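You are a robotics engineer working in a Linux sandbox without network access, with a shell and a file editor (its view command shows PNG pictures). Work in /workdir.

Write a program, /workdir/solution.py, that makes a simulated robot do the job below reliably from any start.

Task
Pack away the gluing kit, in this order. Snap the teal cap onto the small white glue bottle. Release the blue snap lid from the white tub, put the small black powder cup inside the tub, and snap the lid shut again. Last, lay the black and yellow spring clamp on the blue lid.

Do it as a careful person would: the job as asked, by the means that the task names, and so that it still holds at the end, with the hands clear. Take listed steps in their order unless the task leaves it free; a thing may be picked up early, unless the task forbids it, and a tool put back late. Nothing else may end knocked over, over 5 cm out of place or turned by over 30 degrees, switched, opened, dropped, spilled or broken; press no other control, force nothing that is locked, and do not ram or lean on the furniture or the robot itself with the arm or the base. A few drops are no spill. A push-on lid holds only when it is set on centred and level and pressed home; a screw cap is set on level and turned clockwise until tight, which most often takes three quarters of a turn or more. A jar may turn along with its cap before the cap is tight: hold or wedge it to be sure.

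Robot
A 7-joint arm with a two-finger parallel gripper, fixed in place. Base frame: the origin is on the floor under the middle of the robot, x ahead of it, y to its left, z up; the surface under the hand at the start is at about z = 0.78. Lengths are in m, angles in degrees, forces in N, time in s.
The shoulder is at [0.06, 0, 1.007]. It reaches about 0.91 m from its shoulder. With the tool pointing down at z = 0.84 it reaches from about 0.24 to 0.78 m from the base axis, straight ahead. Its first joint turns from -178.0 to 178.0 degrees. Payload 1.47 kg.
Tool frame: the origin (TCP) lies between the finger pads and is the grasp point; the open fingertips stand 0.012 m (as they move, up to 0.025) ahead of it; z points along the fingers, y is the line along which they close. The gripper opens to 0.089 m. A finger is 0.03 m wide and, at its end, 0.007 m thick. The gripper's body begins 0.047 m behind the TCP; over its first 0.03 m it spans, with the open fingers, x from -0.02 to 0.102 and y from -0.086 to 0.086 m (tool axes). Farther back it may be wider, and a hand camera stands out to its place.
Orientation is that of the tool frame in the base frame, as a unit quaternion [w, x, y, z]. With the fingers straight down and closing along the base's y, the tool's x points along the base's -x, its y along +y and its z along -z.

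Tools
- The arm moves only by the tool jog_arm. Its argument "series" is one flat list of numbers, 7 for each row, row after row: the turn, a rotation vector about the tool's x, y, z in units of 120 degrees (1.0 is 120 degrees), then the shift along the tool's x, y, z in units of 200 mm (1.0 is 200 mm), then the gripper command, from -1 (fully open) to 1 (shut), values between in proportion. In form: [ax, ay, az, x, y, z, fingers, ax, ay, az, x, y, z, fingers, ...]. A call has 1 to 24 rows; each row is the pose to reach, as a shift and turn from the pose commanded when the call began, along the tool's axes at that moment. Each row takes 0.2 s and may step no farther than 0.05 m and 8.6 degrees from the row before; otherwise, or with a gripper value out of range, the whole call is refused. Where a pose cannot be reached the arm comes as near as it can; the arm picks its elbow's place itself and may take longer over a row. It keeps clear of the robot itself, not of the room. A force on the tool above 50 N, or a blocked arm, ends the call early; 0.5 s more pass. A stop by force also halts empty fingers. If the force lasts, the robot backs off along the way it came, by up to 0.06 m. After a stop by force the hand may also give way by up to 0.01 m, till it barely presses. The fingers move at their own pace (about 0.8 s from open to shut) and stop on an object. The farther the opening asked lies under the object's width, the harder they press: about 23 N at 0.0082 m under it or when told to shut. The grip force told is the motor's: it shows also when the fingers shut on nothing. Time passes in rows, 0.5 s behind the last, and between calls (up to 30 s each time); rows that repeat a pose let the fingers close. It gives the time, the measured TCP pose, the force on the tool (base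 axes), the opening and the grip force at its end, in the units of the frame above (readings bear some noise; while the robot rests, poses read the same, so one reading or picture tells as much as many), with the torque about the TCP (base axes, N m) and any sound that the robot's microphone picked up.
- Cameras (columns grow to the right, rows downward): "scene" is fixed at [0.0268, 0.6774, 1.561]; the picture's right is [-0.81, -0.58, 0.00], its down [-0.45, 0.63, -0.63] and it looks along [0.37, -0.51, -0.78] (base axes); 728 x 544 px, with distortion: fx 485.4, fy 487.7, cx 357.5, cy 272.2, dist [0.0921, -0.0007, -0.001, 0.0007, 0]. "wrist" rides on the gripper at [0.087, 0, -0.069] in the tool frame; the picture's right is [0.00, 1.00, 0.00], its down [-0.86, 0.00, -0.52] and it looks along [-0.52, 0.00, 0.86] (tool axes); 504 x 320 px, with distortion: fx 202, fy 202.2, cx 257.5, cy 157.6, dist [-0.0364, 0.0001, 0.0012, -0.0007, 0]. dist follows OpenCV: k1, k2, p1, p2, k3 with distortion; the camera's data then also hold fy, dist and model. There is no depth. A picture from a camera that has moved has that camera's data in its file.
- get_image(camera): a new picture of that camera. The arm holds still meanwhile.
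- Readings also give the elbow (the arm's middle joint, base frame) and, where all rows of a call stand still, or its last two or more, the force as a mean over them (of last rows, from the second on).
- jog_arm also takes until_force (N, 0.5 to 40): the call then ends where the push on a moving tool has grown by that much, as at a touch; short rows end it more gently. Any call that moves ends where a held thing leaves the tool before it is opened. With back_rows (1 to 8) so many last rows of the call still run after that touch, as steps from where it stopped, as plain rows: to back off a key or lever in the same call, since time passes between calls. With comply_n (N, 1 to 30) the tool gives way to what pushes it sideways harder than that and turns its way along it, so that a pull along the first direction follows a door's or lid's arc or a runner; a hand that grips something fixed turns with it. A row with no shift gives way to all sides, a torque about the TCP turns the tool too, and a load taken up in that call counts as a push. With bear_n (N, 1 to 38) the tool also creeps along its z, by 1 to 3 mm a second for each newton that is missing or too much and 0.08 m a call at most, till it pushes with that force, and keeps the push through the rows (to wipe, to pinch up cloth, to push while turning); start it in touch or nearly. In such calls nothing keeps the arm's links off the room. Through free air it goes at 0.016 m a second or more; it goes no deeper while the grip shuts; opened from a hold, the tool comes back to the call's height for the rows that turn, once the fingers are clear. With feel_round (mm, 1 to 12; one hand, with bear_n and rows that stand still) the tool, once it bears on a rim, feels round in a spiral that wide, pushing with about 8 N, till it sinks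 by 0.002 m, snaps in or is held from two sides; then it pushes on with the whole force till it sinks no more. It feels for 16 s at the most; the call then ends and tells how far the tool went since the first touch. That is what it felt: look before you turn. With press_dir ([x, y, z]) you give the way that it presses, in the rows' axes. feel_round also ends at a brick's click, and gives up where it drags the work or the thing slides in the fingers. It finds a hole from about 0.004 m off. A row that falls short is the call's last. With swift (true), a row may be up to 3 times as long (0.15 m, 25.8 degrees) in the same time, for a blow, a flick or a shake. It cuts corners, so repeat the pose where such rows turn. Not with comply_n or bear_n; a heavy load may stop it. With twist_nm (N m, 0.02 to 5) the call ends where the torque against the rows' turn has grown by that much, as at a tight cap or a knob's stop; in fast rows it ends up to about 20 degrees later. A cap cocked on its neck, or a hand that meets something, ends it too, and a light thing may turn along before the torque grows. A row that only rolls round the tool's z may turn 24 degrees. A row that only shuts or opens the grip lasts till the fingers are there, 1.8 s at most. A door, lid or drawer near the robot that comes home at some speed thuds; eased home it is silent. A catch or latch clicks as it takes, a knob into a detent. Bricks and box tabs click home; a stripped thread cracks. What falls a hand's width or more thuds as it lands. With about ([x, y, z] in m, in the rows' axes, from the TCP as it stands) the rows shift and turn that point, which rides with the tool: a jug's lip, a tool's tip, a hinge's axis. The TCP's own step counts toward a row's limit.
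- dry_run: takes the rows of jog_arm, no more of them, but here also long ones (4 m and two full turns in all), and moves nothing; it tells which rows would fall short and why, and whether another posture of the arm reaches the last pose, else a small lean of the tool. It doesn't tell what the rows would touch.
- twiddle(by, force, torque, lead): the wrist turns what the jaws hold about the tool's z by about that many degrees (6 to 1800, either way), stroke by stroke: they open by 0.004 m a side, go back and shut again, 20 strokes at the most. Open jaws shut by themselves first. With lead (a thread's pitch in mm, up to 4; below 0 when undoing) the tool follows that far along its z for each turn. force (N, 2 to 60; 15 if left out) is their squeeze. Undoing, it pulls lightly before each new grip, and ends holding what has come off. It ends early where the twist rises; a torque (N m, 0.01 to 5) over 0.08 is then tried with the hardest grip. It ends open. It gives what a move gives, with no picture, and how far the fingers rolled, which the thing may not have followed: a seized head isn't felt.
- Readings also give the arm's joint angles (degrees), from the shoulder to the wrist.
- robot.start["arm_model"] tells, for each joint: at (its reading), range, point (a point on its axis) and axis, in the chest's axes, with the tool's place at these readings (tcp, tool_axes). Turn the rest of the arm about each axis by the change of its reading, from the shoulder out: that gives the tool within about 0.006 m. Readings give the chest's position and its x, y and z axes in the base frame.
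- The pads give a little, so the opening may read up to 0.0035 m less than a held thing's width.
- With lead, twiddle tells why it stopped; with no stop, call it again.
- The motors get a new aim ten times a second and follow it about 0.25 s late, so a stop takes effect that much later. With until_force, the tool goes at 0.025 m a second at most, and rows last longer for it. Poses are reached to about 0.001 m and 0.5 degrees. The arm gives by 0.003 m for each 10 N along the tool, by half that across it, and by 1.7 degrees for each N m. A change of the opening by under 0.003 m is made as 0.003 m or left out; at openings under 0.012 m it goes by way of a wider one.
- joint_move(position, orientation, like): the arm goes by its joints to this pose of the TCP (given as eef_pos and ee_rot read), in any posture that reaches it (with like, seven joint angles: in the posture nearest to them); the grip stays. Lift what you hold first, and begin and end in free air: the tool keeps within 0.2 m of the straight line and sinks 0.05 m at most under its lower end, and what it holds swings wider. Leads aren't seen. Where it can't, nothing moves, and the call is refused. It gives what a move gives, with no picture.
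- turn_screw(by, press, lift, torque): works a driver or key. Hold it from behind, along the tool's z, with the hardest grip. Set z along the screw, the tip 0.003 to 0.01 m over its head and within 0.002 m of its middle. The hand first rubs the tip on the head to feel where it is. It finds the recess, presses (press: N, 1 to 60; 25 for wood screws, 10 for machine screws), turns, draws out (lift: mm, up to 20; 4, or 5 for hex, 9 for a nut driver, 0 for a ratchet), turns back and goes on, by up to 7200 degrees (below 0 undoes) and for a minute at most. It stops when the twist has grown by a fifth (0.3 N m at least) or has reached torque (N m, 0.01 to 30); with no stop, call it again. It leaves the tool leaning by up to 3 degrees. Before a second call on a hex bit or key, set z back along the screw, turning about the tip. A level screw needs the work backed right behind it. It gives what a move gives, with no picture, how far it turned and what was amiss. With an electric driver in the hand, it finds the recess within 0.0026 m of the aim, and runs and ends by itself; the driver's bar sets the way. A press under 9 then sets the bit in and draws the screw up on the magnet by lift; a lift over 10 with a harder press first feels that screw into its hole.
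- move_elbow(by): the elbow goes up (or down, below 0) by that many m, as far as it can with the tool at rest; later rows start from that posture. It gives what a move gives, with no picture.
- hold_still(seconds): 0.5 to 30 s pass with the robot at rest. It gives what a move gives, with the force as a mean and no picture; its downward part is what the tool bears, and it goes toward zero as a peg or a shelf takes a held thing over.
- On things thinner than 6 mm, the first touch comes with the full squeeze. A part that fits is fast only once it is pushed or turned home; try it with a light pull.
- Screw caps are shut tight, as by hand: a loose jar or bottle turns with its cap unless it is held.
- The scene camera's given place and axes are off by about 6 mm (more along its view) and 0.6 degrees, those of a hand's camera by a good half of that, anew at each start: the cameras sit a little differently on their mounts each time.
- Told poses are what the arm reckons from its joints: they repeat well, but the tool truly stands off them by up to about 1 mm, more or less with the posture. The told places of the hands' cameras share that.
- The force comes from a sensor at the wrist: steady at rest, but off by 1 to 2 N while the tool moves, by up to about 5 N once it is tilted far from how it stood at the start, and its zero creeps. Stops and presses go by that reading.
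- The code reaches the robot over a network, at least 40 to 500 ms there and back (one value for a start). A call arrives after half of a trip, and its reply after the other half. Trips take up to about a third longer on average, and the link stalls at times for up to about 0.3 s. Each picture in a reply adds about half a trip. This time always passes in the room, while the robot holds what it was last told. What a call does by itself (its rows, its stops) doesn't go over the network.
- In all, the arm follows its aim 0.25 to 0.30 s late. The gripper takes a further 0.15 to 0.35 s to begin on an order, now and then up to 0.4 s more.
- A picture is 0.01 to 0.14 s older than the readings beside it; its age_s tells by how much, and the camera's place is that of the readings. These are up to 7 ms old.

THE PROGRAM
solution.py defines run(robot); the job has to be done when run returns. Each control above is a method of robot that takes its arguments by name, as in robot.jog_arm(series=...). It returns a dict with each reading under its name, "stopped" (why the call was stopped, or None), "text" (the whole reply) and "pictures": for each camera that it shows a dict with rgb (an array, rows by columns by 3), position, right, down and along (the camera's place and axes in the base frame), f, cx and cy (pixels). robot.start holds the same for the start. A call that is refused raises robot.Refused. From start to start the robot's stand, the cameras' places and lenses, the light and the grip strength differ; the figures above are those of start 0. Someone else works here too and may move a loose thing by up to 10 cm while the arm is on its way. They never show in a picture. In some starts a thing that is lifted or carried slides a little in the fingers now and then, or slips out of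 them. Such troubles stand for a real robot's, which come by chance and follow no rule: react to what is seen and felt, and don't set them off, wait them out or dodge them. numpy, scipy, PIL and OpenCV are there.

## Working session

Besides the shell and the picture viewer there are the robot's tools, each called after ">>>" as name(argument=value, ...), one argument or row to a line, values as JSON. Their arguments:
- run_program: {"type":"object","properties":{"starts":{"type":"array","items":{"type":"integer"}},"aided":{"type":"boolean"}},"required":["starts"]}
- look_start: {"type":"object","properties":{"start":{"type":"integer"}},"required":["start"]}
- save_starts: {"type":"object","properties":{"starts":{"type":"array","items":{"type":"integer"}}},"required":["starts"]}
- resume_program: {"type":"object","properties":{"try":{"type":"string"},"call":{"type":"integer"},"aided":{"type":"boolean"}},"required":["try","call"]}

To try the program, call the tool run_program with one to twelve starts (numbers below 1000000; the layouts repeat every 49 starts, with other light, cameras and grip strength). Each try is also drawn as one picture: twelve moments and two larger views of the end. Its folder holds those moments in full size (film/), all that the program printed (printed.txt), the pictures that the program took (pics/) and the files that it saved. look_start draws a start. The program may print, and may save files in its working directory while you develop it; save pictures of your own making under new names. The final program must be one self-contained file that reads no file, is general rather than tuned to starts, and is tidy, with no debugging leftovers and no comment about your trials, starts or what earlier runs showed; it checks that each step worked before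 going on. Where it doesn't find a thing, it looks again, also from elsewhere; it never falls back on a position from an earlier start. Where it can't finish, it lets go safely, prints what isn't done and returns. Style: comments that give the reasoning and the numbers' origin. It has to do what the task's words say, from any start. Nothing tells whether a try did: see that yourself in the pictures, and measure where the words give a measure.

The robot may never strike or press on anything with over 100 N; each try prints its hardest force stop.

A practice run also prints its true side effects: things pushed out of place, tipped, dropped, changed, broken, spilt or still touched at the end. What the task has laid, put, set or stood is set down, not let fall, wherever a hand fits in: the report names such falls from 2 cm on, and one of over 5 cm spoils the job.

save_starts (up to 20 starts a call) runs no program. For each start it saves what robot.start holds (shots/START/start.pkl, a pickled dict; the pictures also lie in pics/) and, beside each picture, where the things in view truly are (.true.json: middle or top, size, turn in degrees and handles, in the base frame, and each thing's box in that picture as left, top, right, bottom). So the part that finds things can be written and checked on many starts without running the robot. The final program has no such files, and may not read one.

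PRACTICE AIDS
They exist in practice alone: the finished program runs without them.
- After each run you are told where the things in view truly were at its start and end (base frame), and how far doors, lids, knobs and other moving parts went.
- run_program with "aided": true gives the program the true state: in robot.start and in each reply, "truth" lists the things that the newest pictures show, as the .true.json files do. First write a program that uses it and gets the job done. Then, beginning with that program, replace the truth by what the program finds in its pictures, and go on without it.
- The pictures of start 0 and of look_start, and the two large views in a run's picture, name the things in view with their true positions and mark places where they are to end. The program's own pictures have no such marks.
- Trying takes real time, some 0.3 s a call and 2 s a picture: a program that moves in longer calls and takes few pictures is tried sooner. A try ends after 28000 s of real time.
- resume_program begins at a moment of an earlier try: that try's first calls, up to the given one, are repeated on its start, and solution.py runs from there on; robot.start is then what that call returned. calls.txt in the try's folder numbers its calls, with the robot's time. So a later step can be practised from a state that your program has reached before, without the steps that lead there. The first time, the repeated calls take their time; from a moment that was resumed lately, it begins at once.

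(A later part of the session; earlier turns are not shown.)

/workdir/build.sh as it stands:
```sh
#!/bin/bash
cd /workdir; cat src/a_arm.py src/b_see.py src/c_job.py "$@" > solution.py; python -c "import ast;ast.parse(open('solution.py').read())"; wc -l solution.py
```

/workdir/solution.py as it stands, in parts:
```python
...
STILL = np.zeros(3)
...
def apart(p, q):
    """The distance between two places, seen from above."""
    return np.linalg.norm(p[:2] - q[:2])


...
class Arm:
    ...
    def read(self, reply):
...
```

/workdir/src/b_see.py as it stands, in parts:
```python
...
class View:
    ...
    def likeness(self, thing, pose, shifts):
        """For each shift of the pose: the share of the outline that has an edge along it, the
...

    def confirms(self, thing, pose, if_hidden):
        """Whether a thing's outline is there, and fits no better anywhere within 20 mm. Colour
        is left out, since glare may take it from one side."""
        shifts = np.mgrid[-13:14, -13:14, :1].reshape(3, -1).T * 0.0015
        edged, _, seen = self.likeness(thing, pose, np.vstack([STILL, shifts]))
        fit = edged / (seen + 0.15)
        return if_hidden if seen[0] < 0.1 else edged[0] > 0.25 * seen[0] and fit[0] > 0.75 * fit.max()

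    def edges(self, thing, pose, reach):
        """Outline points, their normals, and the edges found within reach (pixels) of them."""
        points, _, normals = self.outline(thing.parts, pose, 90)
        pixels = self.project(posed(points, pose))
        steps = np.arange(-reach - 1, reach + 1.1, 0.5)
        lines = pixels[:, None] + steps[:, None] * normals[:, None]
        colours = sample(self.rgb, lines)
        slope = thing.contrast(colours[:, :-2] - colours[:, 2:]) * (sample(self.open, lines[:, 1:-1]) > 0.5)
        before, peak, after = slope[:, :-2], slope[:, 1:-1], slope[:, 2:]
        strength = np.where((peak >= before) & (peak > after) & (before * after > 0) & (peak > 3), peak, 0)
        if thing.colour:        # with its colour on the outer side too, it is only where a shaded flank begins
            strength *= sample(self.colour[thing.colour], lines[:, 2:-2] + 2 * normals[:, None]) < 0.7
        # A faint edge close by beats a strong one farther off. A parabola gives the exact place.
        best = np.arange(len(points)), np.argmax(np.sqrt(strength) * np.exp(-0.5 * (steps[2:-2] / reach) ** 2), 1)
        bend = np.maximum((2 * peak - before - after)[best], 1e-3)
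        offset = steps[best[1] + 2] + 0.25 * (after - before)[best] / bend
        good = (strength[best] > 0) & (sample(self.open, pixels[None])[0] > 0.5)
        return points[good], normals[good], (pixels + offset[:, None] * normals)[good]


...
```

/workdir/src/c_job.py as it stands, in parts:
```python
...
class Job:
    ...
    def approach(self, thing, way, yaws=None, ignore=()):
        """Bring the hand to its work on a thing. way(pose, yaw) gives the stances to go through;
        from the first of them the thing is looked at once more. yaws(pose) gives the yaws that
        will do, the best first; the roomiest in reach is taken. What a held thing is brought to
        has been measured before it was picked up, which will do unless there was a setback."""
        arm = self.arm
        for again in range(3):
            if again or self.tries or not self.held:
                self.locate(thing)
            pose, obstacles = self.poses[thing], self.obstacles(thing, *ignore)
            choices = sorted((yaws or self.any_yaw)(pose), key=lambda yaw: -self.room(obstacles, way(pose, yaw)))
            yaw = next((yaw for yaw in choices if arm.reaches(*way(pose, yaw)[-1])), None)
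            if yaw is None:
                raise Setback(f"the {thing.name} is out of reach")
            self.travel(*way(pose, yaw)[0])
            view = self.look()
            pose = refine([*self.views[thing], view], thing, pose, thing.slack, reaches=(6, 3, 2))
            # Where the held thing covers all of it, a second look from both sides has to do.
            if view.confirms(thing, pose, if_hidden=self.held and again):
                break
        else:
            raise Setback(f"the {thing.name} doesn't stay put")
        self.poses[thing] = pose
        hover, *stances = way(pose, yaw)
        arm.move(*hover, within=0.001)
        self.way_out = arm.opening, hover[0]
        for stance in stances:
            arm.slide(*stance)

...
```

View /tmp/z.png

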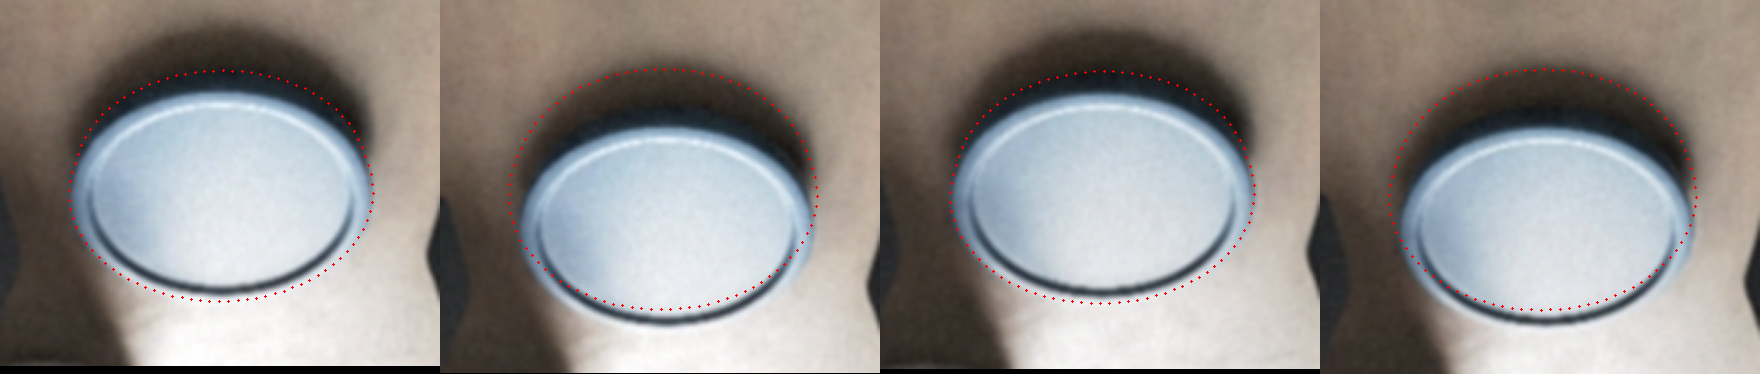

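```bash
cd /workdir && python - <<'E'
s=open('src/b_see.py').read()
old=s[s.index("    def confirms("):s.index("    def edges(")]
new='''    def confirms(self, thing, pose, steady):
        """Whether a thing's outline is there, and fits no better anywhere within 20 mm. Colour
        is left out, since glare may take it from one side. Of a thing that was twice found at one
        place less is asked: a shadow's edge may fit better, or what is held may cover it."""
        shifts = np.mgrid[-13:14, -13:14, :1].reshape(3, -1).T * 0.0015
        edged, _, seen = self.likeness(thing, pose, np.vstack([STILL, shifts]))
        fit = edged / (seen + 0.15)
        if seen[0] < 0.1:
            return steady
        return edged[0] > 0.25 * seen[0] and (steady or fit[0] > 0.75 * fit.max())

'''
open('src/b_see.py','w').write(s.replace(old,new))
s=open('src/c_job.py').read()
old="""            # Where the held thing covers all of it, a second look from both sides has to do.
            if view.confirms(thing, pose, if_hidden=self.held and again):
"""
new="""            if view.confirms(thing, pose, steady=again and apart(pose, last) < 0.004):
"""
assert old in s; s=s.replace(old,new)
old="""        for again in range(3):
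            if again or self.tries or not self.held:
"""
new="""        for again in range(3):
            last = self.poses[thing]
            if again or self.tries or not self.held:
"""
assert old in s; s=s.replace(old,new)
open('src/c_job.py','w').write(s)
E
./build.sh; awk 'length>120' solution.py; python -m pyflakes solution.py 2>/dev/null; diff solution_066.py solution.py
```

```text
1208 solution.py
13c13
< from itertools import permutations
---
> from itertools import permutations, product
446c446
<     def confirms(self, thing, pose):
---
>     def confirms(self, thing, pose, steady):
448c448,449
<         is left out, since glare may take it from one side."""
---
>         is left out, since glare may take it from one side. Of a thing that was twice found at one
>         place less is asked: a shadow's edge may fit better, or what is held may cover it."""
452c453,455
<         return edged[0] > 0.25 * seen[0] and fit[0] > 0.75 * fit.max()
---
>         if seen[0] < 0.1:
>             return steady
>         return edged[0] > 0.25 * seen[0] and (steady or fit[0] > 0.75 * fit.max())
463c466,468
<         strength = np.where((peak >= before) & (peak > after) & (before * after > 0) & (peak > 5), peak, 0)
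---
>         strength = np.where((peak >= before) & (peak > after) & (before * after > 0) & (peak > 3), peak, 0)
>         if thing.colour:        # with its colour on the outer side too, it is only where a shaded flank begins
>             strength *= sample(self.colour[thing.colour], lines[:, 2:-2] + 2 * normals[:, None]) < 0.7
631a637
>         self.ground = None                      # the outline around the places where the kit stood
643a650,653
>     def kit_points(self, *but):
>         clouds = [posed(thing.cloud, pose) for thing, pose in self.poses.items() if thing not in but]
>         return np.vstack([np.zeros((0, 3)), *clouds])
> 
706,707c716
<         kit = cKDTree(np.vstack([posed(thing.cloud, pose)[:, :2] for thing, pose in self.poses.items()]))
<         self.marks = marks[kit.query(marks[:, :2])[0] > 0.015]
---
>         self.marks = marks[cKDTree(self.kit_points()[:, :2]).query(marks[:, :2])[0] > 0.015]
762,763c771
<         tops = [posed(thing.cloud, pose) for thing, pose in self.poses.items() if thing not in (self.held, *but)]
<         tops = np.vstack([self.standing_marks(), *tops])
---
>         tops = np.vstack([self.standing_marks(), self.kit_points(self.held, *but)])
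817a826
>             last = self.poses[thing]
828c837
<             if view.confirms(thing, pose):
---
>             if view.confirms(thing, pose, steady=again and apart(pose, last) < 0.004):
958,962c967,971
<         convex, so a place between the things that stand on it is sure to be on it. A lid that
<         leans gets its low edge 15 mm over the table, where that edge will be once it lies."""
<         others = np.vstack([posed(thing.cloud, pose) for thing, pose in self.poses.items() if thing is not LID])
<         hull = cv2.convexHull(np.float32(np.vstack([others, self.standing_marks()])[:, :2]))
<         taken, obstacles = cKDTree(np.vstack([others, self.marks])[:, :2]), self.obstacles()
---
>         convex, so a place between those where the kit stood is sure to be on it. Low marks are
>         mostly shadows, so a patch that has some only counts as 10 mm tighter. A lid that leans
>         gets its low edge 15 mm over the table, where that edge will be once it lies."""
>         taken, marked = (cKDTree(np.vstack([self.kit_points(LID), marks])[:, :2])
>                          for marks in (self.standing_marks(), self.marks))
964,974c973,984
<         choices = []
<         for radius in (0.125, 0.15, 0.18, 0.21):
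<             for turn in range(0, 360, 15):
<                 place = self.poses[TUB][:3] + heading(turn) * radius
<                 gap = min(taken.query(place[:2])[0] - LID_RADIUS, cv2.pointPolygonTest(hull, tuple(place[:2]), True),
<                           0.65 - apart(place, SHOULDER))
<                 for yaw in self.flat_yaws(place) if self.level_pitch() + lean < -45 else self.any_yaw(place)[:5]:
<                     stance = self.laying(place - heading(yaw) * back, level, yaw, lean)
<                     choices.append((min(gap, self.room(obstacles, [stance])), stance))
<         for gap, (p, yaw, pitch) in sorted(choices, key=lambda choice: -choice[0]):
<             if gap > 0 and all(self.arm.reaches(p + heading(yaw) * ahead, yaw, pitch) for ahead in {0, 3 * back}):
---
>         obstacles, choices = self.obstacles(), []
>         for radius, turn in product(np.arange(0.125, 0.26, 0.025), range(0, 360, 10)):
>             place = self.poses[TUB][:3] + heading(turn) * radius
>             gap = min(taken.query(place[:2])[0] - LID_RADIUS, cv2.pointPolygonTest(self.ground, tuple(place[:2]), True),
>                       0.65 - apart(place, SHOULDER))
>             doubt = 0.01 if marked.query(place[:2])[0] < LID_RADIUS else 0
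>             for yaw in self.flat_yaws(place) if self.level_pitch() + lean < -45 else self.any_yaw(place)[:5]:
>                 stance = self.laying(place - heading(yaw) * back, level, yaw, lean)
>                 if gap > 0 and (room := self.room(obstacles, [stance])) > 0:
>                     choices.append((min(gap, room) - doubt, stance))
>         for _, (p, yaw, pitch) in sorted(choices, key=lambda choice: -choice[0]):
>             if all(self.arm.reaches(p + heading(yaw) * ahead, yaw, pitch) for ahead in {0, 3 * back}):
1073a1084
>         self.ground = cv2.convexHull(np.float32(self.kit_points()[:, :2]))
```

```bash
cd /workdir && ./build.sh && wc -l solution.py && python -c "import ast;ast.parse(open('solution.py').read())" && ls runs | tail -5
```

```text
1208 solution.py
1208 solution.py
071_start47
071_start48
071_start96
071_start98
071_start99
```

```bash
cd /workdir && sed -n 1,420p solution.py
```

```text
"""Pack away the gluing kit: cap the bottle, shut the powder cup in the tub, lay the clamp on the lid.

Things are found by fitting the outlines of their shapes to the edges in the hand camera's
pictures, and each is looked at again from close by just before the hand goes for it. Every
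way down is guarded by the force sensor. A step counts as done when picture, touch or sound
says so; otherwise the hand lets go safely and the step begins anew with a fresh look.

Lengths are in m and angles in degrees, shapes in mm. A thing's pose is six numbers: the middle
of its underside in the base frame, and a rotation vector in radians.
"""
from collections import namedtuple
from contextlib import suppress
from itertools import permutations, product

import cv2
import numpy as np
from scipy.optimize import least_squares
from scipy.spatial import cKDTree
from scipy.spatial.transform import Rotation

UP = np.array([0.0, 0.0, 1.0])
STILL = np.zeros(3)
DOWNWARD = np.diag([-1.0, 1.0, -1.0])       # the tool's axes with the fingers straight down

# From the robot's description.
WIDE = 0.089                        # the gripper's full opening
SHOULDER = np.array([0.06, 0.0])
ROUGH_TABLE = 0.78                  # good enough for the first look; a touch then gives the height


class Setback(Exception):
    """A step didn't go as it should, and may be tried again."""


class Slip(Setback):
    """The held thing has left the fingers."""


# ---------------------------------------------------------------------------------- geometry

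def heading(yaw):
    return np.array([np.cos(np.radians(yaw)), np.sin(np.radians(yaw)), 0.0])


def bearing(way):
    return np.degrees(np.arctan2(way[1], way[0]))


def azimuth(p):
    return bearing(p[:2] - SHOULDER)


def at(p, z):
    return np.array([p[0], p[1], z])


def apart(p, q):
    """The distance between two places, seen from above."""
    return np.linalg.norm(p[:2] - q[:2])


def attitude(yaw, pitch=0.0, roll=0.0):
    """The tool's axes. At pitch 0 the fingers point down and close across the heading, along
    which the camera looks from behind them. A pitch below 0 swings the camera up."""
    return Rotation.from_euler("yxz", [-pitch, roll, yaw], degrees=True).as_matrix() @ DOWNWARD


def upright(p, yaw=0.0):
    return np.array([*p[:3], 0.0, 0.0, np.radians(yaw)])


def posed(points, pose):
    return Rotation.from_rotvec(pose[3:6]).apply(points) + pose[:3]


def axes_of(pose):
    return Rotation.from_rotvec(pose[3:6]).as_matrix()


def tilt_of(pose):
    return np.degrees(np.arccos(min(1, axes_of(pose)[2, 2])))


def uphill(pose):
    """The bearing in which a tilted thing's underside rises."""
    return bearing(-axes_of(pose)[:, 2])


def reframed(pose, axes, origin):
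    """A pose given in the frame with these axes and this origin, as seen from outside it."""
    return np.array([*(axes @ pose[:3] + origin), *Rotation.from_matrix(axes @ axes_of(pose)).as_rotvec()])


# ----------------------------------------------------------------------------------- the arm

def drawn_in(p):
    """A place, brought toward the shoulder as far as the downward hand needs to reach it. The
    arm's two long links make 0.649 m and are level with the TCP at z = 0.76; the wrist adds
    0.076 m, of which 0.011 m is kept in hand."""
    reach = np.sqrt(0.649 ** 2 - (p[2] - 0.76) ** 2) + 0.065
    return p - heading(azimuth(p)) * max(0, apart(p, SHOULDER) - reach)


def tip_length(width):
    """How far the fingertips stand ahead of the TCP: they swing forward as they close."""
    return np.interp(width, [0, 0.04, 0.06, 0.08, WIDE], [0.024, 0.023, 0.0205, 0.0145, 0.012])


def hand_blocks(width):
    """Convex blocks (tool frame) that cover what the camera sees of fingers, links and palm."""
    half, tip = width / 2, tip_length(width)
    finger = [(half, tip), (half + 0.008, tip), (half + 0.018, tip - 0.04), (half, tip - 0.05)]
    links = [(half + 0.005, tip - 0.036), (half + 0.02, tip - 0.036), (0.08, -0.055), (half * 0.3, -0.055)]
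    palm = [(x, y, z) for x in (0, 0.032) for y in (-0.05, 0.05) for z in (-0.047, -0.07)]
    return [np.array(palm)] + [np.array([(x, side * y, z) for y, z in block for x in (-0.016, 0.016)])
                               for block in (finger, links) for side in (-1, 1)]


def hand_balls(width):
    """Balls (tool x, y, z and radius) that cover fingers, links, camera, palm and wrist."""
    half = width / 2
    jaws = [(0, side * (half + out), z, radius) for side in (-1, 1)
            for out, z, radius in ((0.004, 0.004, 0.016), (0.012, -0.02, 0.02), (0.022, -0.055, 0.024))]
    return np.array(jaws + [(0.087, 0, -0.072, 0.028), (0, 0, -0.1, 0.055), (0, 0, -0.16, 0.05),
                            (0, 0, -0.22, 0.06), (0, 0, -0.28, 0.075)])


class Arm:
    """Moves in the base frame on top of the robot's tool-relative rows."""

    def __init__(self, robot):
        self.robot = robot
        self.opening = WIDE
        self.sound = None               # the last "pop" or "snap" that was heard
        self.read(robot.start)

    def read(self, reply):
        self.p = np.array(reply["eef_pos"])
        self.axes = Rotation.from_quat(np.roll(reply["ee_rot"], -1)).as_matrix()
        self.width, self.squeeze = reply["grip_width"], reply["grasp_force"]
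        self.force = np.array(reply["wrist_force"])
        back, self.roll, yaw = Rotation.from_matrix(self.axes @ DOWNWARD).as_euler("yxz", degrees=True)
        self.yaw, self.pitch = self.unwound(yaw, self.p), -back
        for line in reply["text"].splitlines():
            if line.startswith("heard"):
                self.sound = max(("pop", "snap"), key=line.rfind) if "pop" in line or "snap" in line else self.sound

    @staticmethod
    def unwound(yaw, p):
        """The last joint has its stop where the hand faces away from the shoulder, so yaws
        are counted from there and never turn across it."""
        return azimuth(p) + (yaw - azimuth(p)) % 360

    def in_hand(self, pose):
        return reframed(pose, self.axes.T, -self.axes.T @ self.p)

    def pinching(self):
        """The motor's force shows also when the fingers have shut on nothing."""
        return self.squeeze > 8 and self.width > 0.005

    def series(self, rows):
        fingers = np.clip(1 - 2 * self.opening / WIDE, -1, 1)
        return [float(x) for turn, shift in rows
                for x in (*self.axes.T @ turn / 120, *self.axes.T @ shift / 0.2, fingers)]

    def jog(self, rows, **options):
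        """Run rows of (turn, shift) in base axes. Tells whether a touch ended them as asked."""
        reply = self.robot.jog_arm(series=self.series(rows), **options)
        self.read(reply)
        if reply["stopped"] and "left the tool" in reply["stopped"]:
            raise Slip("the held thing slipped out of the fingers")
        if reply["stopped"] and "until_force" not in options:
            raise Setback("the arm was stopped: " + reply["stopped"])
        return bool(reply["stopped"])

    def course(self, p, yaw, pitch, step):
        """Stances (x, y, z, yaw, pitch, roll) along a straight line, each within a row's limits.
        Any roll, as a move that fell short may leave, is undone on the way."""
        start = np.array([*self.p, self.yaw, self.pitch, self.roll])
        way = np.array([*p, self.unwound(yaw, p), pitch, 0]) - start
        count = int(np.ceil(max(1, np.linalg.norm(way[:3]) / step, (np.hypot(*way[3:5]) + abs(way[5])) / 7.5)))
        return start + way * np.arange(1, count + 1)[:, None] / count

    def row_to(self, stance):
        turn = Rotation.from_matrix(attitude(*stance[3:]) @ self.axes.T).as_rotvec(degrees=True)
        return turn, stance[:3] - self.p

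    def reaches(self, p, yaw, pitch):
        stances = self.course(p, yaw, pitch, 0.04)
        rows = [self.row_to(stance) for stance in stances[::-3][::-1]]
        return "fall short" not in self.robot.dry_run(series=self.series(rows))["text"]

    def move(self, p, yaw=None, pitch=None, step=0.04, within=0.003, **options):
        """Go straight to a pose, correcting up to twice for what the joints' play leaves over.
        Tells whether a touch ended the move."""
        yaw, pitch = self.yaw if yaw is None else yaw, self.pitch if pitch is None else pitch
        arrivals = 0
        while arrivals < 3:
            stances = self.course(p, yaw, pitch, step)
            rows = [self.row_to(stance) for stance in stances[:22]]
            if self.jog(rows + rows[-1:], **options):       # the repeated row lets the arm settle
                return True
            turn, shift = self.row_to(stances[:22][-1])
            if np.linalg.norm(shift) > 0.03 or np.linalg.norm(turn) > 8:
                raise Setback("the arm can't reach the place")
            if len(stances) <= 22:
                arrivals += 1
                if np.linalg.norm(shift) < within:
                    break
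        return False

    def rise(self, z, **options):
        if z > self.p[2] + 0.004:
            self.move(drawn_in(at(self.p, z)), **options)

    def swing(self, p, yaw):
        """Go by the joints into the plain elbow-up posture, from wherever the wrist is wound."""
        posture = [azimuth(p), 0, 0, 100, 0, 85, 180 - (yaw - azimuth(p)) % 360]
        quaternion = np.roll(Rotation.from_matrix(attitude(yaw)).as_quat(), 1)
        self.read(self.robot.joint_move(position=[float(x) for x in p], like=[float(x) for x in posture],
                                        orientation=[float(x) for x in quaternion]))

    def feel(self, p, yaw=None, pitch=None, force=2.5, step=0.004):
        """Creep toward a pose and tell whether something was met on the way. The sensor errs
        by up to 2 N in motion, so a stop counts only once a firmer try gets no farther. What
        gives way softly shows in the force that is left at rest."""
        way, unloaded, stopped_at = p - self.p, self.force, None
        while self.move(p, yaw, pitch, step, within=0.001, until_force=force):
            if stopped_at is not None and np.linalg.norm(self.p - stopped_at) < 0.003:
                return True
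            stopped_at, force = self.p, force + 0.5
        return (unloaded - self.force) @ way > 1.5 * np.linalg.norm(way)

    def slide(self, p, yaw=None, pitch=None, **care):
        """Go to a pose along a way that ought to be free."""
        if self.feel(p, yaw, pitch, **care) and np.linalg.norm(self.p - p) > 0.004:
            raise Setback("the hand met something on its way")

    def grip(self, opening):
        """Set the fingers; the still rows after it show whether the grip lasts."""
        self.opening = opening
        for count in (1, 3):
            self.read(self.robot.jog_arm(series=self.series([(STILL, STILL)] * count)))

    def press(self):
        """Push down harder step by step until something snaps. Push fits take 5 to 35 N. The
        arm bends sideways under load, which would tip the work, so each step steers back, and
        that steering is undone as the push eases."""
        start, steered = self.p, np.zeros(3)
        for force in range(6, 39, 4):
            if self.sound == "snap":
                break
            back = at(start - self.p, 0)
            steered += back
            self.jog([(STILL, back)] * 5, bear_n=force)
        self.jog([(STILL, -steered * min(1, row / 5)) for row in range(1, 10)], bear_n=1)

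    def bear_down(self, rows, force, **options):
        self.jog(rows, bear_n=force, press_dir=[float(x) for x in self.axes.T @ -UP], **options)

    def lever(self, degrees, force):
        """Raise the back of the hand about the upper corner of the fingertips, in half degrees,
        while bearing straight down so that the work stays on the table."""
        turns = np.linspace(0, degrees, max(5, 2 * degrees + 1))[1:]
        self.bear_down([(-self.axes[:, 1] * turn, STILL) for turn in turns], force, about=[0.012, 0, 0.011])


# -------------------------------------------------------------------------------- the things

def turned(*profiles):
    """The convex parts of a round thing as point clouds, from profiles of (radius, height)."""
    angles = np.linspace(0, 2 * np.pi, 48, endpoint=False)
    return [np.array([(r * np.cos(a), r * np.sin(a), z) for r, z in profile for a in angles]) / 1000
            for profile in profiles]


def slabs(*plans, low=4, high=22):
    """Convex parts with upright sides, from their plans (x, y), each with its mirror image."""
    return [np.array([(x, side * y, z) for x, y in plan for z in (low, high)]) / 1000
            for plan in plans for side in ((1, -1) if min(y for _, y in plan) > 0 else (1,))]


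# How a change of colour from outside a thing to inside it tells of its edge.
def bluer(change):
    return change[..., 2] - change[..., 0]


def yellower(change):
    return change[..., 1] - change[..., 2]


def darker(change):
    return -change[..., 0]


def unlike(change):
    return np.linalg.norm(change, axis=-1)


class Thing:
    """parts: the shapes whose outline is fitted, measured in close pictures; rest: what else
    takes up room. levels: the heights above the table where it may rest. colour: what the parts
    must show, if anything. least: the score that a fit needs. A sharp outline gives 0.6 to 0.9,
    white or yellow on light wood 0.4 to 0.6, and chance under 0.4, or under 0.2 with a colour."""

    def __init__(self, name, parts, contrast, colour=None, levels=(0,), least=0.45, rest=(), slack=(0, 0, 0, 0)):
        self.name, self.parts, self.contrast, self.colour = name, parts, contrast, colour
        self.levels, self.least = levels, least
        self.body = parts + list(rest)
        self.slack = (0.01, 0.01, *slack)       # how far a fit may move each number of a guessed pose
        # Corners, the middles of the edges and inner points stand for it where room is reckoned.
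        points = np.vstack([(part + other) / 2 for part in self.body
                            for other in (part, np.roll(part, 2, 0), part.mean(0))])
        self.cloud = np.unique((points / 0.006).round(), axis=0) * 0.006


# Heights above the table, as felt with the fingertips.
CAP_SEAT, CAP_TOP = 0.067, 0.0954       # the cap's mouth and top, while it sits loose on the bottle
LID_SEAT, LID_TOP = 0.063, 0.073        # the underside and top of the shut lid
LID_LOOSE = 0.0012                      # what it stands higher until it is pressed home
TUB_FLOOR = 0.009                       # the top of the powder in the tub
LID_RADIUS = 0.045

CAP = Thing("teal cap", turned([(5.7, 0), (4.6, 26), (3.1, 27.5)]), darker, "teal", (0, CAP_SEAT))
BOTTLE = Thing("glue bottle", turned([(13.2, 0), (14.2, 1.5), (14.2, 44), (12.6, 50), (8, 55)],
                                     [(8, 54), (8, 63.7), (4, 65.7)], [(3.8, 65.7), (1.1, 84.8)]), unlike, least=0.38)
LID = Thing("blue lid", turned([(44.9, 1), (44.9, 8.3), (43.4, 10)]), bluer, "blue", (LID_SEAT, 0),
            slack=(0.004, 0.05, 0.05, 0))
TUB = Thing("white tub", turned([(37.9, 0), (42.3, 68.5)]), unlike, least=0.42)
CUP = Thing("powder cup", turned([(29.8, 0), (32, 32)]), darker)
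# The clamp's x points from its handles to its jaws. Its parts are the yellow sleeves and pads.
CLAMP = Thing("spring clamp", slabs([(-72, 34), (-72, 44), (-30, 42), (-30, 31)],
                                    [(58, -7.5), (58, 7.5), (76, 7.5), (76, -7.5)]),
              yellower, "yellow", (0, LID_TOP), least=0.3, slack=(0, 0, 0, 0.1),
              rest=slabs([(-72, 31), (-72, 45), (5, 28), (5, 11)],
                         [(-8, -28), (-8, 28), (45, 27), (66, 13), (66, -13), (45, -27)]))


# ------------------------------------------------------------------------------------ seeing

def ramp(value, none, full):
    return np.clip((value - none) / (full - none), 0, 1)


def sample(image, pixels):
    """An image's values between its pixels; 0 outside it."""
    flat = pixels.reshape(-1, pixels.shape[-2], 2).astype(np.float32)
    return cv2.remap(image, flat, None, cv2.INTER_LINEAR).reshape(pixels.shape[:-1] + image.shape[2:])


class View:
    """An undistorted picture with its camera. mount is the camera's shift and turn from where it
    is said to be; all views of one camera share it, and so gain by a later calibration."""

    def __init__(self, picture, mount):
        self.mount = mount
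        self.origin = np.array(picture["position"])
        self.axes = np.array([picture[name] for name in ("right", "down", "along")])
        self.focus = np.array([picture["f"], picture["fy"]])
        self.middle = np.array([picture["cx"], picture["cy"]])
        lens = np.array([[picture["f"], 0, picture["cx"]], [0, picture["fy"], picture["cy"]], [0, 0, 1]])
        rgb = cv2.undistort(picture["rgb"].astype(np.float32), lens, np.array(picture["dist"]))
        self.rgb = cv2.GaussianBlur(rgb, (0, 0), 0.6)
        self.open = np.zeros(rgb.shape[:2], np.float32)     # 1 where the picture can be used
        self.open[3:-3, 3:-3] = 1
        # The edges' direction as a doubled angle, so that dark-to-light and light-to-dark agree.
        # Its length nears 1 above 5 grey levels a pixel, which wood grain and noise stay under.
        across, down = (cv2.Sobel(self.rgb, cv2.CV_32F, *order) / 8 for order in ((1, 0), (0, 1)))
        energy = (across ** 2 + down ** 2).sum(2, keepdims=True) + 5.0 ** 2
        self.edge = np.dstack([(across ** 2 - down ** 2).sum(2), 2 * (across * down).sum(2)]) / energy
        # Colours as log ratios, which brightness doesn't change; a cast shifts them by some 0.08.
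        red, green, blue = np.log(self.rgb + 10).transpose(2, 0, 1)
        self.colour = dict(
            blue=ramp(blue - red, 0.05, 0.25) * ramp(blue - green, 0, 0.06),
            teal=ramp(green - red, 0, 0.2) * ramp(blue - green, 0.14, 0.06) * ramp(blue - green, -0.4, -0.3),
            yellow=ramp(green - blue, 0.35, 0.55) * ramp(red - green, 0.3, 0.2))

    def camera(self):
        """The camera's true axes (as rows) and place."""
        axes = Rotation.from_rotvec(self.mount[3:]).as_matrix() @ self.axes
        return axes, self.origin + self.mount[:3] @ axes

    def project(self, points):
        axes, origin = self.camera()
        local = (points - origin) @ axes.T
        return self.middle + self.focus * local[..., :2] / np.maximum(local[..., 2:], 0.005)

    def on_level(self, pixels, z):
        axes, origin = self.camera()
        rays = (pixels - self.middle) / self.focus @ axes[:2] + axes[2]
        return origin + rays * ((z - origin[2]) / np.minimum(rays[:, 2], -0.05))[:, None]

    def hide(self, points, margin):
        hull = cv2.convexHull(np.clip(self.project(points), -5000, 5000).round().astype(np.int32))
        cv2.fillConvexPoly(self.open, hull, 0)
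        cv2.polylines(self.open, [hull], True, 0, 2 * margin)

    def spots(self, colour, count):
        """The middles of the largest patches of a colour."""
        _, _, stats, middles = cv2.connectedComponentsWithStats(np.uint8(self.colour[colour] * self.open > 0.5))
        areas = stats[1:, cv2.CC_STAT_AREA]
        return middles[1:][[i for i in np.argsort(-areas)[:count] if areas[i] > 12]]

    def outline(self, parts, pose, count):
        """Evenly spread points on a thing's outline and halfway in from them (both in its own
        frame), and the outline's outward normals in the picture."""
        rims = []
        for part in parts:
            pixels = self.project(posed(part, pose))
            corners = cv2.convexHull(pixels.astype(np.float32), returnPoints=False)[:, 0]
            sides = np.roll(pixels[corners], -1, 0) - pixels[corners]
            lengths = np.linalg.norm(sides, axis=1) + 1e-9
            normals = sides[:, ::-1] * [1, -1] / lengths[:, None]
            rims.append((part[corners], lengths, normals, (pixels[corners] * normals).sum(1)))
        spacing = sum(rim[1].sum() for rim in rims) / count
        found = []
        for part, rim in zip(parts, rims):
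            corners, lengths, normals, _ = rim
            ends = np.cumsum(lengths)
            way = np.arange(0, ends[-1], spacing)
```

>>> run_program(
  starts=[104,105,106,107,108,109,110,111,112,113,114,115],
)

```text
start 104: the program ran to its end; ended at 364 s after 252 calls; force stops 0; side effects: none; picture: runs/072_start104/film.png
truly, at the start (base frame, m): instant glue bottle middle [0.679, 0.029, 0.823], turned -45.0 degrees; soda tub middle [0.438, 0.156, 0.815], turned -45.0 degrees; small powder cup middle [0.544, 0.262, 0.796], turned -45.0 degrees; spring clamp middle [0.285, 0.425, 0.792], turned -45.0 degrees; tub lid middle [0.438, 0.156, 0.848], turned -45.0 degrees; marked pipe middle [0.276, 0.601, 0.848], turned -45.0 degrees; pipe cradle middle [0.276, 0.601, 0.798], turned -45.0 degrees; pipe lamp body middle [0.494, 0.437, 0.836], turned -69.0 degrees; bracket box middle [0.399, 0.654, 0.8], turned -37.0 degrees
truly, at the end (base frame, m): instant glue bottle middle [0.679, 0.028, 0.823], turned -45.0 degrees; soda tub middle [0.432, 0.156, 0.815], turned -46.0 degrees; spring clamp middle [0.439, 0.137, 0.865], turned -157.0 degrees; tub lid middle [0.432, 0.156, 0.848], turned -71.0 degrees; glue cap middle [0.679, 0.028, 0.86], turned -45.0 degrees; pipe lamp body middle [0.494, 0.437, 0.836], turned -69.0 degrees
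truly, parts that move: test lamp switch turns from -12 (shut) to 12 (open) degrees: -12 at the start, -12 to -12 on the way, -12 at the end
The gluing kit is packed away.

start 105: the program ran to its end; ended at 427 s after 253 calls; force stops 0; side effects: none; picture: runs/072_start105/film.png
truly, at the start (base frame, m): instant glue bottle middle [0.643, 0.064, 0.823], turned -45.0 degrees; soda tub middle [0.403, 0.191, 0.815], turned -45.0 degrees; small powder cup middle [0.509, 0.297, 0.796], turned -45.0 degrees; spring clamp middle [0.25, 0.46, 0.792], turned -45.0 degrees; tub lid middle [0.403, 0.191, 0.848], turned -45.0 degrees; glue cap middle [0.573, -0.007, 0.794], turned -45.0 degrees
truly, at the end (base frame, m): instant glue bottle middle [0.642, 0.064, 0.823], turned -45.0 degrees; soda tub middle [0.398, 0.192, 0.815], turned -47.0 degrees; spring clamp middle [0.404, 0.172, 0.865], turned -157.0 degrees; tub lid middle [0.398, 0.192, 0.848], turned -91.0 degrees; glue cap middle [0.642, 0.064, 0.86], turned -39.0 degrees; pipe lamp body middle [0.458, 0.473, 0.836], turned -69.0 degrees
The gluing kit is packed away.

start 106: the program ran to its end; ended at 367 s after 253 calls; force stops 0; side effects: none; picture: runs/072_start106/film.png
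truly, at the start (base frame, m): instant glue bottle middle [0.643, 0.135, 0.823], turned -45.0 degrees; soda tub middle [0.403, 0.262, 0.815], turned -45.0 degrees; small powder cup middle [0.509, 0.368, 0.796], turned -45.0 degrees; spring clamp middle [0.25, 0.531, 0.792], turned -45.0 degrees; tub lid middle [0.403, 0.262, 0.848], turned -45.0 degrees; glue cap middle [0.573, 0.064, 0.794], turned -45.0 degrees
truly, at the end (base frame, m): instant glue bottle middle [0.644, 0.135, 0.823], turned -45.0 degrees; soda tub middle [0.398, 0.259, 0.815], turned -46.0 degrees; spring clamp middle [0.414, 0.243, 0.865], turned -135.0 degrees; tub lid middle [0.398, 0.259, 0.848], turned -93.0 degrees; pipe lamp body middle [0.458, 0.543, 0.836], turned -69.0 degrees; glue cap middle [0.644, 0.135, 0.86], turned -23.0 degrees
truly, parts that move: kitchen scale tare button slides from 0 (shut) to 2 (open) mm: -0 at the start, -0 to -0 on the way, -0 at the end; test lamp switch turns from -12 (shut) to 12 (open) degrees: -12 at the start, -12 to -12 on the way, -12 at the end
The gluing kit is packed away.

start 107: the program ran to its end; ended at 385 s after 272 calls; force stops 0; side effects: none; picture: runs/072_start107/film.png
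truly, at the start (base frame, m): instant glue bottle middle [0.679, 0.099, 0.823], turned -45.0 degrees; soda tub middle [0.438, 0.226, 0.815], turned -45.0 degrees; small powder cup middle [0.544, 0.332, 0.796], turned -45.0 degrees; spring clamp middle [0.285, 0.495, 0.792], turned -45.0 degrees; tub lid middle [0.438, 0.226, 0.848], turned -45.0 degrees; glue cap middle [0.608, 0.028, 0.794], turned -45.0 degrees
truly, at the end (base frame, m): instant glue bottle middle [0.681, 0.1, 0.823], turned -44.0 degrees; soda tub middle [0.435, 0.228, 0.815], turned -47.0 degrees; spring clamp middle [0.442, 0.208, 0.865], turned -157.0 degrees; tub lid middle [0.435, 0.228, 0.848], turned -2.0 degrees; glue cap middle [0.681, 0.1, 0.86], turned -45.0 degrees; pipe lamp body middle [0.494, 0.508, 0.836], turned -69.0 degrees; teaspoon middle [0.774, 0.187, 0.787], turned 37.0 degrees
The gluing kit is packed away.

start 108: the program ran to its end; ended at 410 s after 237 calls; force stops 0; side effects: soda tub/cap is still touched; picture: runs/072_start108/film.png
truly, at the start (base frame, m): instant glue bottle middle [0.714, 0.135, 0.823], turned -45.0 degrees; soda tub middle [0.474, 0.262, 0.815], turned -45.0 degrees; small powder cup middle [0.58, 0.368, 0.796], turned -45.0 degrees; spring clamp middle [0.32, 0.531, 0.792], turned -45.0 degrees; tub lid middle [0.474, 0.262, 0.848], turned -45.0 degrees
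truly, at the end (base frame, m): instant glue bottle middle [0.714, 0.134, 0.823], turned -45.0 degrees; soda tub middle [0.484, 0.267, 0.815], turned -47.0 degrees; small powder cup middle [0.485, 0.267, 0.806], turned -71.0 degrees; spring clamp middle [0.32, 0.531, 0.792], turned -45.0 degrees; tub lid middle [0.514, 0.192, 1.087], turned 69.0 degrees; glue cap middle [0.714, 0.134, 0.86], turned -22.0 degrees; pipe lamp body middle [0.529, 0.543, 0.836], turned -69.0 degrees; teaspoon middle [0.81, 0.223, 0.787], turned 37.0 degrees
truly, parts that move: test lamp switch turns from -12 (shut) to 12 (open) degrees: -12 at the start, -12 to -12 on the way, -12 at the end
Setback: the blue lid is not where it was
Setback: it found no way there; nothing moved
Setback: it found no way there; nothing moved
Setback: it found no way there; nothing moved
Setback: it found no way there; nothing moved
Setback: it found no way there; nothing moved
Setback: it found no way there; nothing moved
Setback: it found no way there; nothing moved
Setback: it found no way there; nothing moved
Setback: it found no way there; nothing moved
Setback: it found no way there; nothing moved
Setback: it found no way there; nothing moved
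Not done: snap the lid shut; lay the clamp on the lid

start 109: the program ran to its end; ended at 411 s after 272 calls; force stops 0; side effects: none; picture: runs/072_start109/film.png
truly, at the start (base frame, m): instant glue bottle middle [0.679, 0.029, 0.823], turned -45.0 degrees; soda tub middle [0.438, 0.156, 0.815], turned -45.0 degrees; small powder cup middle [0.544, 0.262, 0.796], turned -45.0 degrees; spring clamp middle [0.285, 0.425, 0.792], turned -45.0 degrees; tub lid middle [0.438, 0.156, 0.848], turned -45.0 degrees; pipe lamp body middle [0.494, 0.437, 0.836], turned -69.0 degrees; marked pipe middle [0.276, 0.601, 0.848], turned -45.0 degrees
truly, at the end (base frame, m): instant glue bottle middle [0.68, 0.029, 0.823], turned -45.0 degrees; soda tub middle [0.434, 0.156, 0.815], turned -45.0 degrees; spring clamp middle [0.453, 0.147, 0.865], turned -112.0 degrees; tub lid middle [0.434, 0.156, 0.848], turned -91.0 degrees; pipe lamp body middle [0.494, 0.437, 0.836], turned -69.0 degrees; glue cap middle [0.68, 0.029, 0.86], turned -45.0 degrees
The gluing kit is packed away.

start 110: the program ran to its end; ended at 498 s after 254 calls; force stops 0; side effects: none; picture: runs/072_start110/film.png
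truly, at the start (base frame, m): instant glue bottle middle [0.643, 0.064, 0.823], turned -45.0 degrees; soda tub middle [0.403, 0.191, 0.815], turned -45.0 degrees; small powder cup middle [0.509, 0.297, 0.796], turned -45.0 degrees; spring clamp middle [0.25, 0.46, 0.792], turned -45.0 degrees; tub lid middle [0.403, 0.191, 0.848], turned -45.0 degrees; glue cap middle [0.573, -0.007, 0.794], turned -45.0 degrees
truly, at the end (base frame, m): instant glue bottle middle [0.644, 0.064, 0.823], turned -45.0 degrees; soda tub middle [0.399, 0.191, 0.815], turned -45.0 degrees; spring clamp middle [0.408, 0.171, 0.865], turned -157.0 degrees; tub lid middle [0.399, 0.191, 0.848], turned -70.0 degrees; glue cap middle [0.644, 0.064, 0.86], turned -46.0 degrees; pipe lamp body middle [0.458, 0.473, 0.836], turned -69.0 degrees; teaspoon middle [0.739, 0.152, 0.787], turned 37.0 degrees
truly, parts that move: test lamp switch turns from -12 (shut) to 12 (open) degrees: -12 at the start, -12 to -12 on the way, -12 at the end
The gluing kit is packed away.

start 111: the program ran to its end; ended at 361 s after 255 calls; force stops 0; side effects: none; picture: runs/072_start111/film.png
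truly, at the start (base frame, m): instant glue bottle middle [0.643, 0.135, 0.823], turned -45.0 degrees; soda tub middle [0.403, 0.262, 0.815], turned -45.0 degrees; small powder cup middle [0.509, 0.368, 0.796], turned -45.0 degrees; spring clamp middle [0.25, 0.531, 0.792], turned -45.0 degrees; tub lid middle [0.403, 0.262, 0.848], turned -45.0 degrees; marked pipe middle [0.24, 0.707, 0.848], turned -45.0 degrees; pipe cradle middle [0.24, 0.707, 0.798], turned -45.0 degrees; pipe lamp body middle [0.458, 0.543, 0.836], turned -69.0 degrees; top disc middle [0.106, 0.813, 0.781], turned -45.0 degrees
truly, at the end (base frame, m): instant glue bottle middle [0.643, 0.135, 0.823], turned -45.0 degrees; soda tub middle [0.402, 0.259, 0.815], turned -47.0 degrees; spring clamp middle [0.417, 0.242, 0.865], turned -135.0 degrees; tub lid middle [0.402, 0.259, 0.848], turned 0.0 degrees; pipe lamp body middle [0.458, 0.543, 0.836], turned -69.0 degrees; glue cap middle [0.643, 0.135, 0.86], turned -23.0 degrees
truly, parts that move: test lamp switch turns from -12 (shut) to 12 (open) degrees: -12 at the start, -12 to -12 on the way, -12 at the end
The gluing kit is packed away.

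start 112: the program ran to its end; ended at 493 s after 281 calls; force stops 0; side effects: none; picture: runs/072_start112/film.png
truly, at the start (base frame, m): instant glue bottle middle [0.679, 0.099, 0.823], turned -45.0 degrees; soda tub middle [0.438, 0.226, 0.815], turned -45.0 degrees; small powder cup middle [0.544, 0.333, 0.796], turned -45.0 degrees; spring clamp middle [0.285, 0.495, 0.792], turned -45.0 degrees; tub lid middle [0.438, 0.226, 0.848], turned -45.0 degrees; pipe lamp body middle [0.494, 0.508, 0.836], turned -69.0 degrees; marked pipe middle [0.276, 0.672, 0.848], turned -45.0 degrees; pipe cradle middle [0.276, 0.672, 0.798], turned -45.0 degrees
truly, at the end (base frame, m): instant glue bottle middle [0.68, 0.099, 0.823], turned -45.0 degrees; soda tub middle [0.433, 0.225, 0.815], turned -44.0 degrees; spring clamp middle [0.454, 0.216, 0.865], turned -113.0 degrees; tub lid middle [0.433, 0.225, 0.848], turned -89.0 degrees; pipe lamp body middle [0.494, 0.508, 0.836], turned -69.0 degrees; glue cap middle [0.68, 0.099, 0.86], turned -42.0 degrees
truly, parts that move: test lamp switch turns from -12 (shut) to 12 (open) degrees: -12 at the start, -12 to -12 on the way, -12 at the end
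Setback: the held thing slipped out of the fingers
The gluing kit is packed away.

start 113: the program ran to its end; ended at 509 s after 296 calls; force stops 0; side effects: none; picture: runs/072_start113/film.png
truly, at the start (base frame, m): instant glue bottle middle [0.714, 0.135, 0.823], turned -45.0 degrees; soda tub middle [0.474, 0.262, 0.815], turned -45.0 degrees; small powder cup middle [0.58, 0.368, 0.796], turned -45.0 degrees; spring clamp middle [0.32, 0.531, 0.792], turned -45.0 degrees; tub lid middle [0.474, 0.262, 0.848], turned -45.0 degrees; glue cap middle [0.643, 0.064, 0.794], turned -45.0 degrees
truly, at the end (base frame, m): instant glue bottle middle [0.715, 0.135, 0.823], turned -45.0 degrees; soda tub middle [0.461, 0.257, 0.815], turned -45.0 degrees; spring clamp middle [0.473, 0.239, 0.865], turned -146.0 degrees; tub lid middle [0.461, 0.257, 0.848], turned -57.0 degrees; glue cap middle [0.715, 0.135, 0.86], turned -23.0 degrees; pipe lamp body middle [0.529, 0.543, 0.836], turned -69.0 degrees
truly, parts that move: kitchen scale tare button slides from 0 (shut) to 2 (open) mm: -0 at the start, -0 to -0 on the way, -0 at the end
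Setback: the lid doesn't sit deep enough in the jaws
The gluing kit is packed away.

start 114: the program ran to its end; ended at 417 s after 253 calls; force stops 0; side effects: none; picture: runs/072_start114/film.png
truly, at the start (base frame, m): instant glue bottle middle [0.679, 0.029, 0.823], turned -45.0 degrees; soda tub middle [0.438, 0.156, 0.815], turned -45.0 degrees; small powder cup middle [0.544, 0.262, 0.796], turned -45.0 degrees; spring clamp middle [0.285, 0.425, 0.792], turned -45.0 degrees; tub lid middle [0.438, 0.156, 0.848], turned -45.0 degrees; pipe lamp body middle [0.494, 0.437, 0.836], turned -69.0 degrees; marked pipe middle [0.276, 0.601, 0.848], turned -45.0 degrees
truly, at the end (base frame, m): instant glue bottle middle [0.678, 0.029, 0.823], turned -45.0 degrees; soda tub middle [0.432, 0.155, 0.815], turned -45.0 degrees; spring clamp middle [0.441, 0.135, 0.865], turned -157.0 degrees; tub lid middle [0.432, 0.155, 0.848], turned -68.0 degrees; pipe lamp body middle [0.494, 0.437, 0.836], turned -69.0 degrees; glue cap middle [0.678, 0.029, 0.86], turned -37.0 degrees
truly, parts that move: test lamp switch turns from -12 (shut) to 12 (open) degrees: -12 at the start, -12 to -12 on the way, -12 at the end
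The gluing kit is packed away.

start 115: the program ran to its end; ended at 371 s after 255 calls; force stops 0; side effects: none; picture: runs/072_start115/film.png
truly, at the start (base frame, m): instant glue bottle middle [0.643, 0.064, 0.823], turned -45.0 degrees; soda tub middle [0.403, 0.191, 0.815], turned -45.0 degrees; small powder cup middle [0.509, 0.297, 0.796], turned -45.0 degrees; spring clamp middle [0.25, 0.46, 0.792], turned -45.0 degrees; tub lid middle [0.403, 0.191, 0.848], turned -45.0 degrees; marked pipe middle [0.24, 0.636, 0.848], turned -45.0 degrees
truly, at the end (base frame, m): instant glue bottle middle [0.644, 0.064, 0.823], turned -45.0 degrees; soda tub middle [0.397, 0.191, 0.815], turned -45.0 degrees; spring clamp middle [0.406, 0.17, 0.865], turned -158.0 degrees; tub lid middle [0.397, 0.191, 0.848], turned -84.0 degrees; glue cap middle [0.644, 0.064, 0.86], turned -45.0 degrees; pipe lamp body middle [0.458, 0.473, 0.836], turned -69.0 degrees; teaspoon middle [0.739, 0.152, 0.787], turned 37.0 degrees
truly, parts that move: test lamp switch turns from -12 (shut) to 12 (open) degrees: -12 at the start, -12 to -12 on the way, -12 at the end
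The gluing kit is packed away.
```

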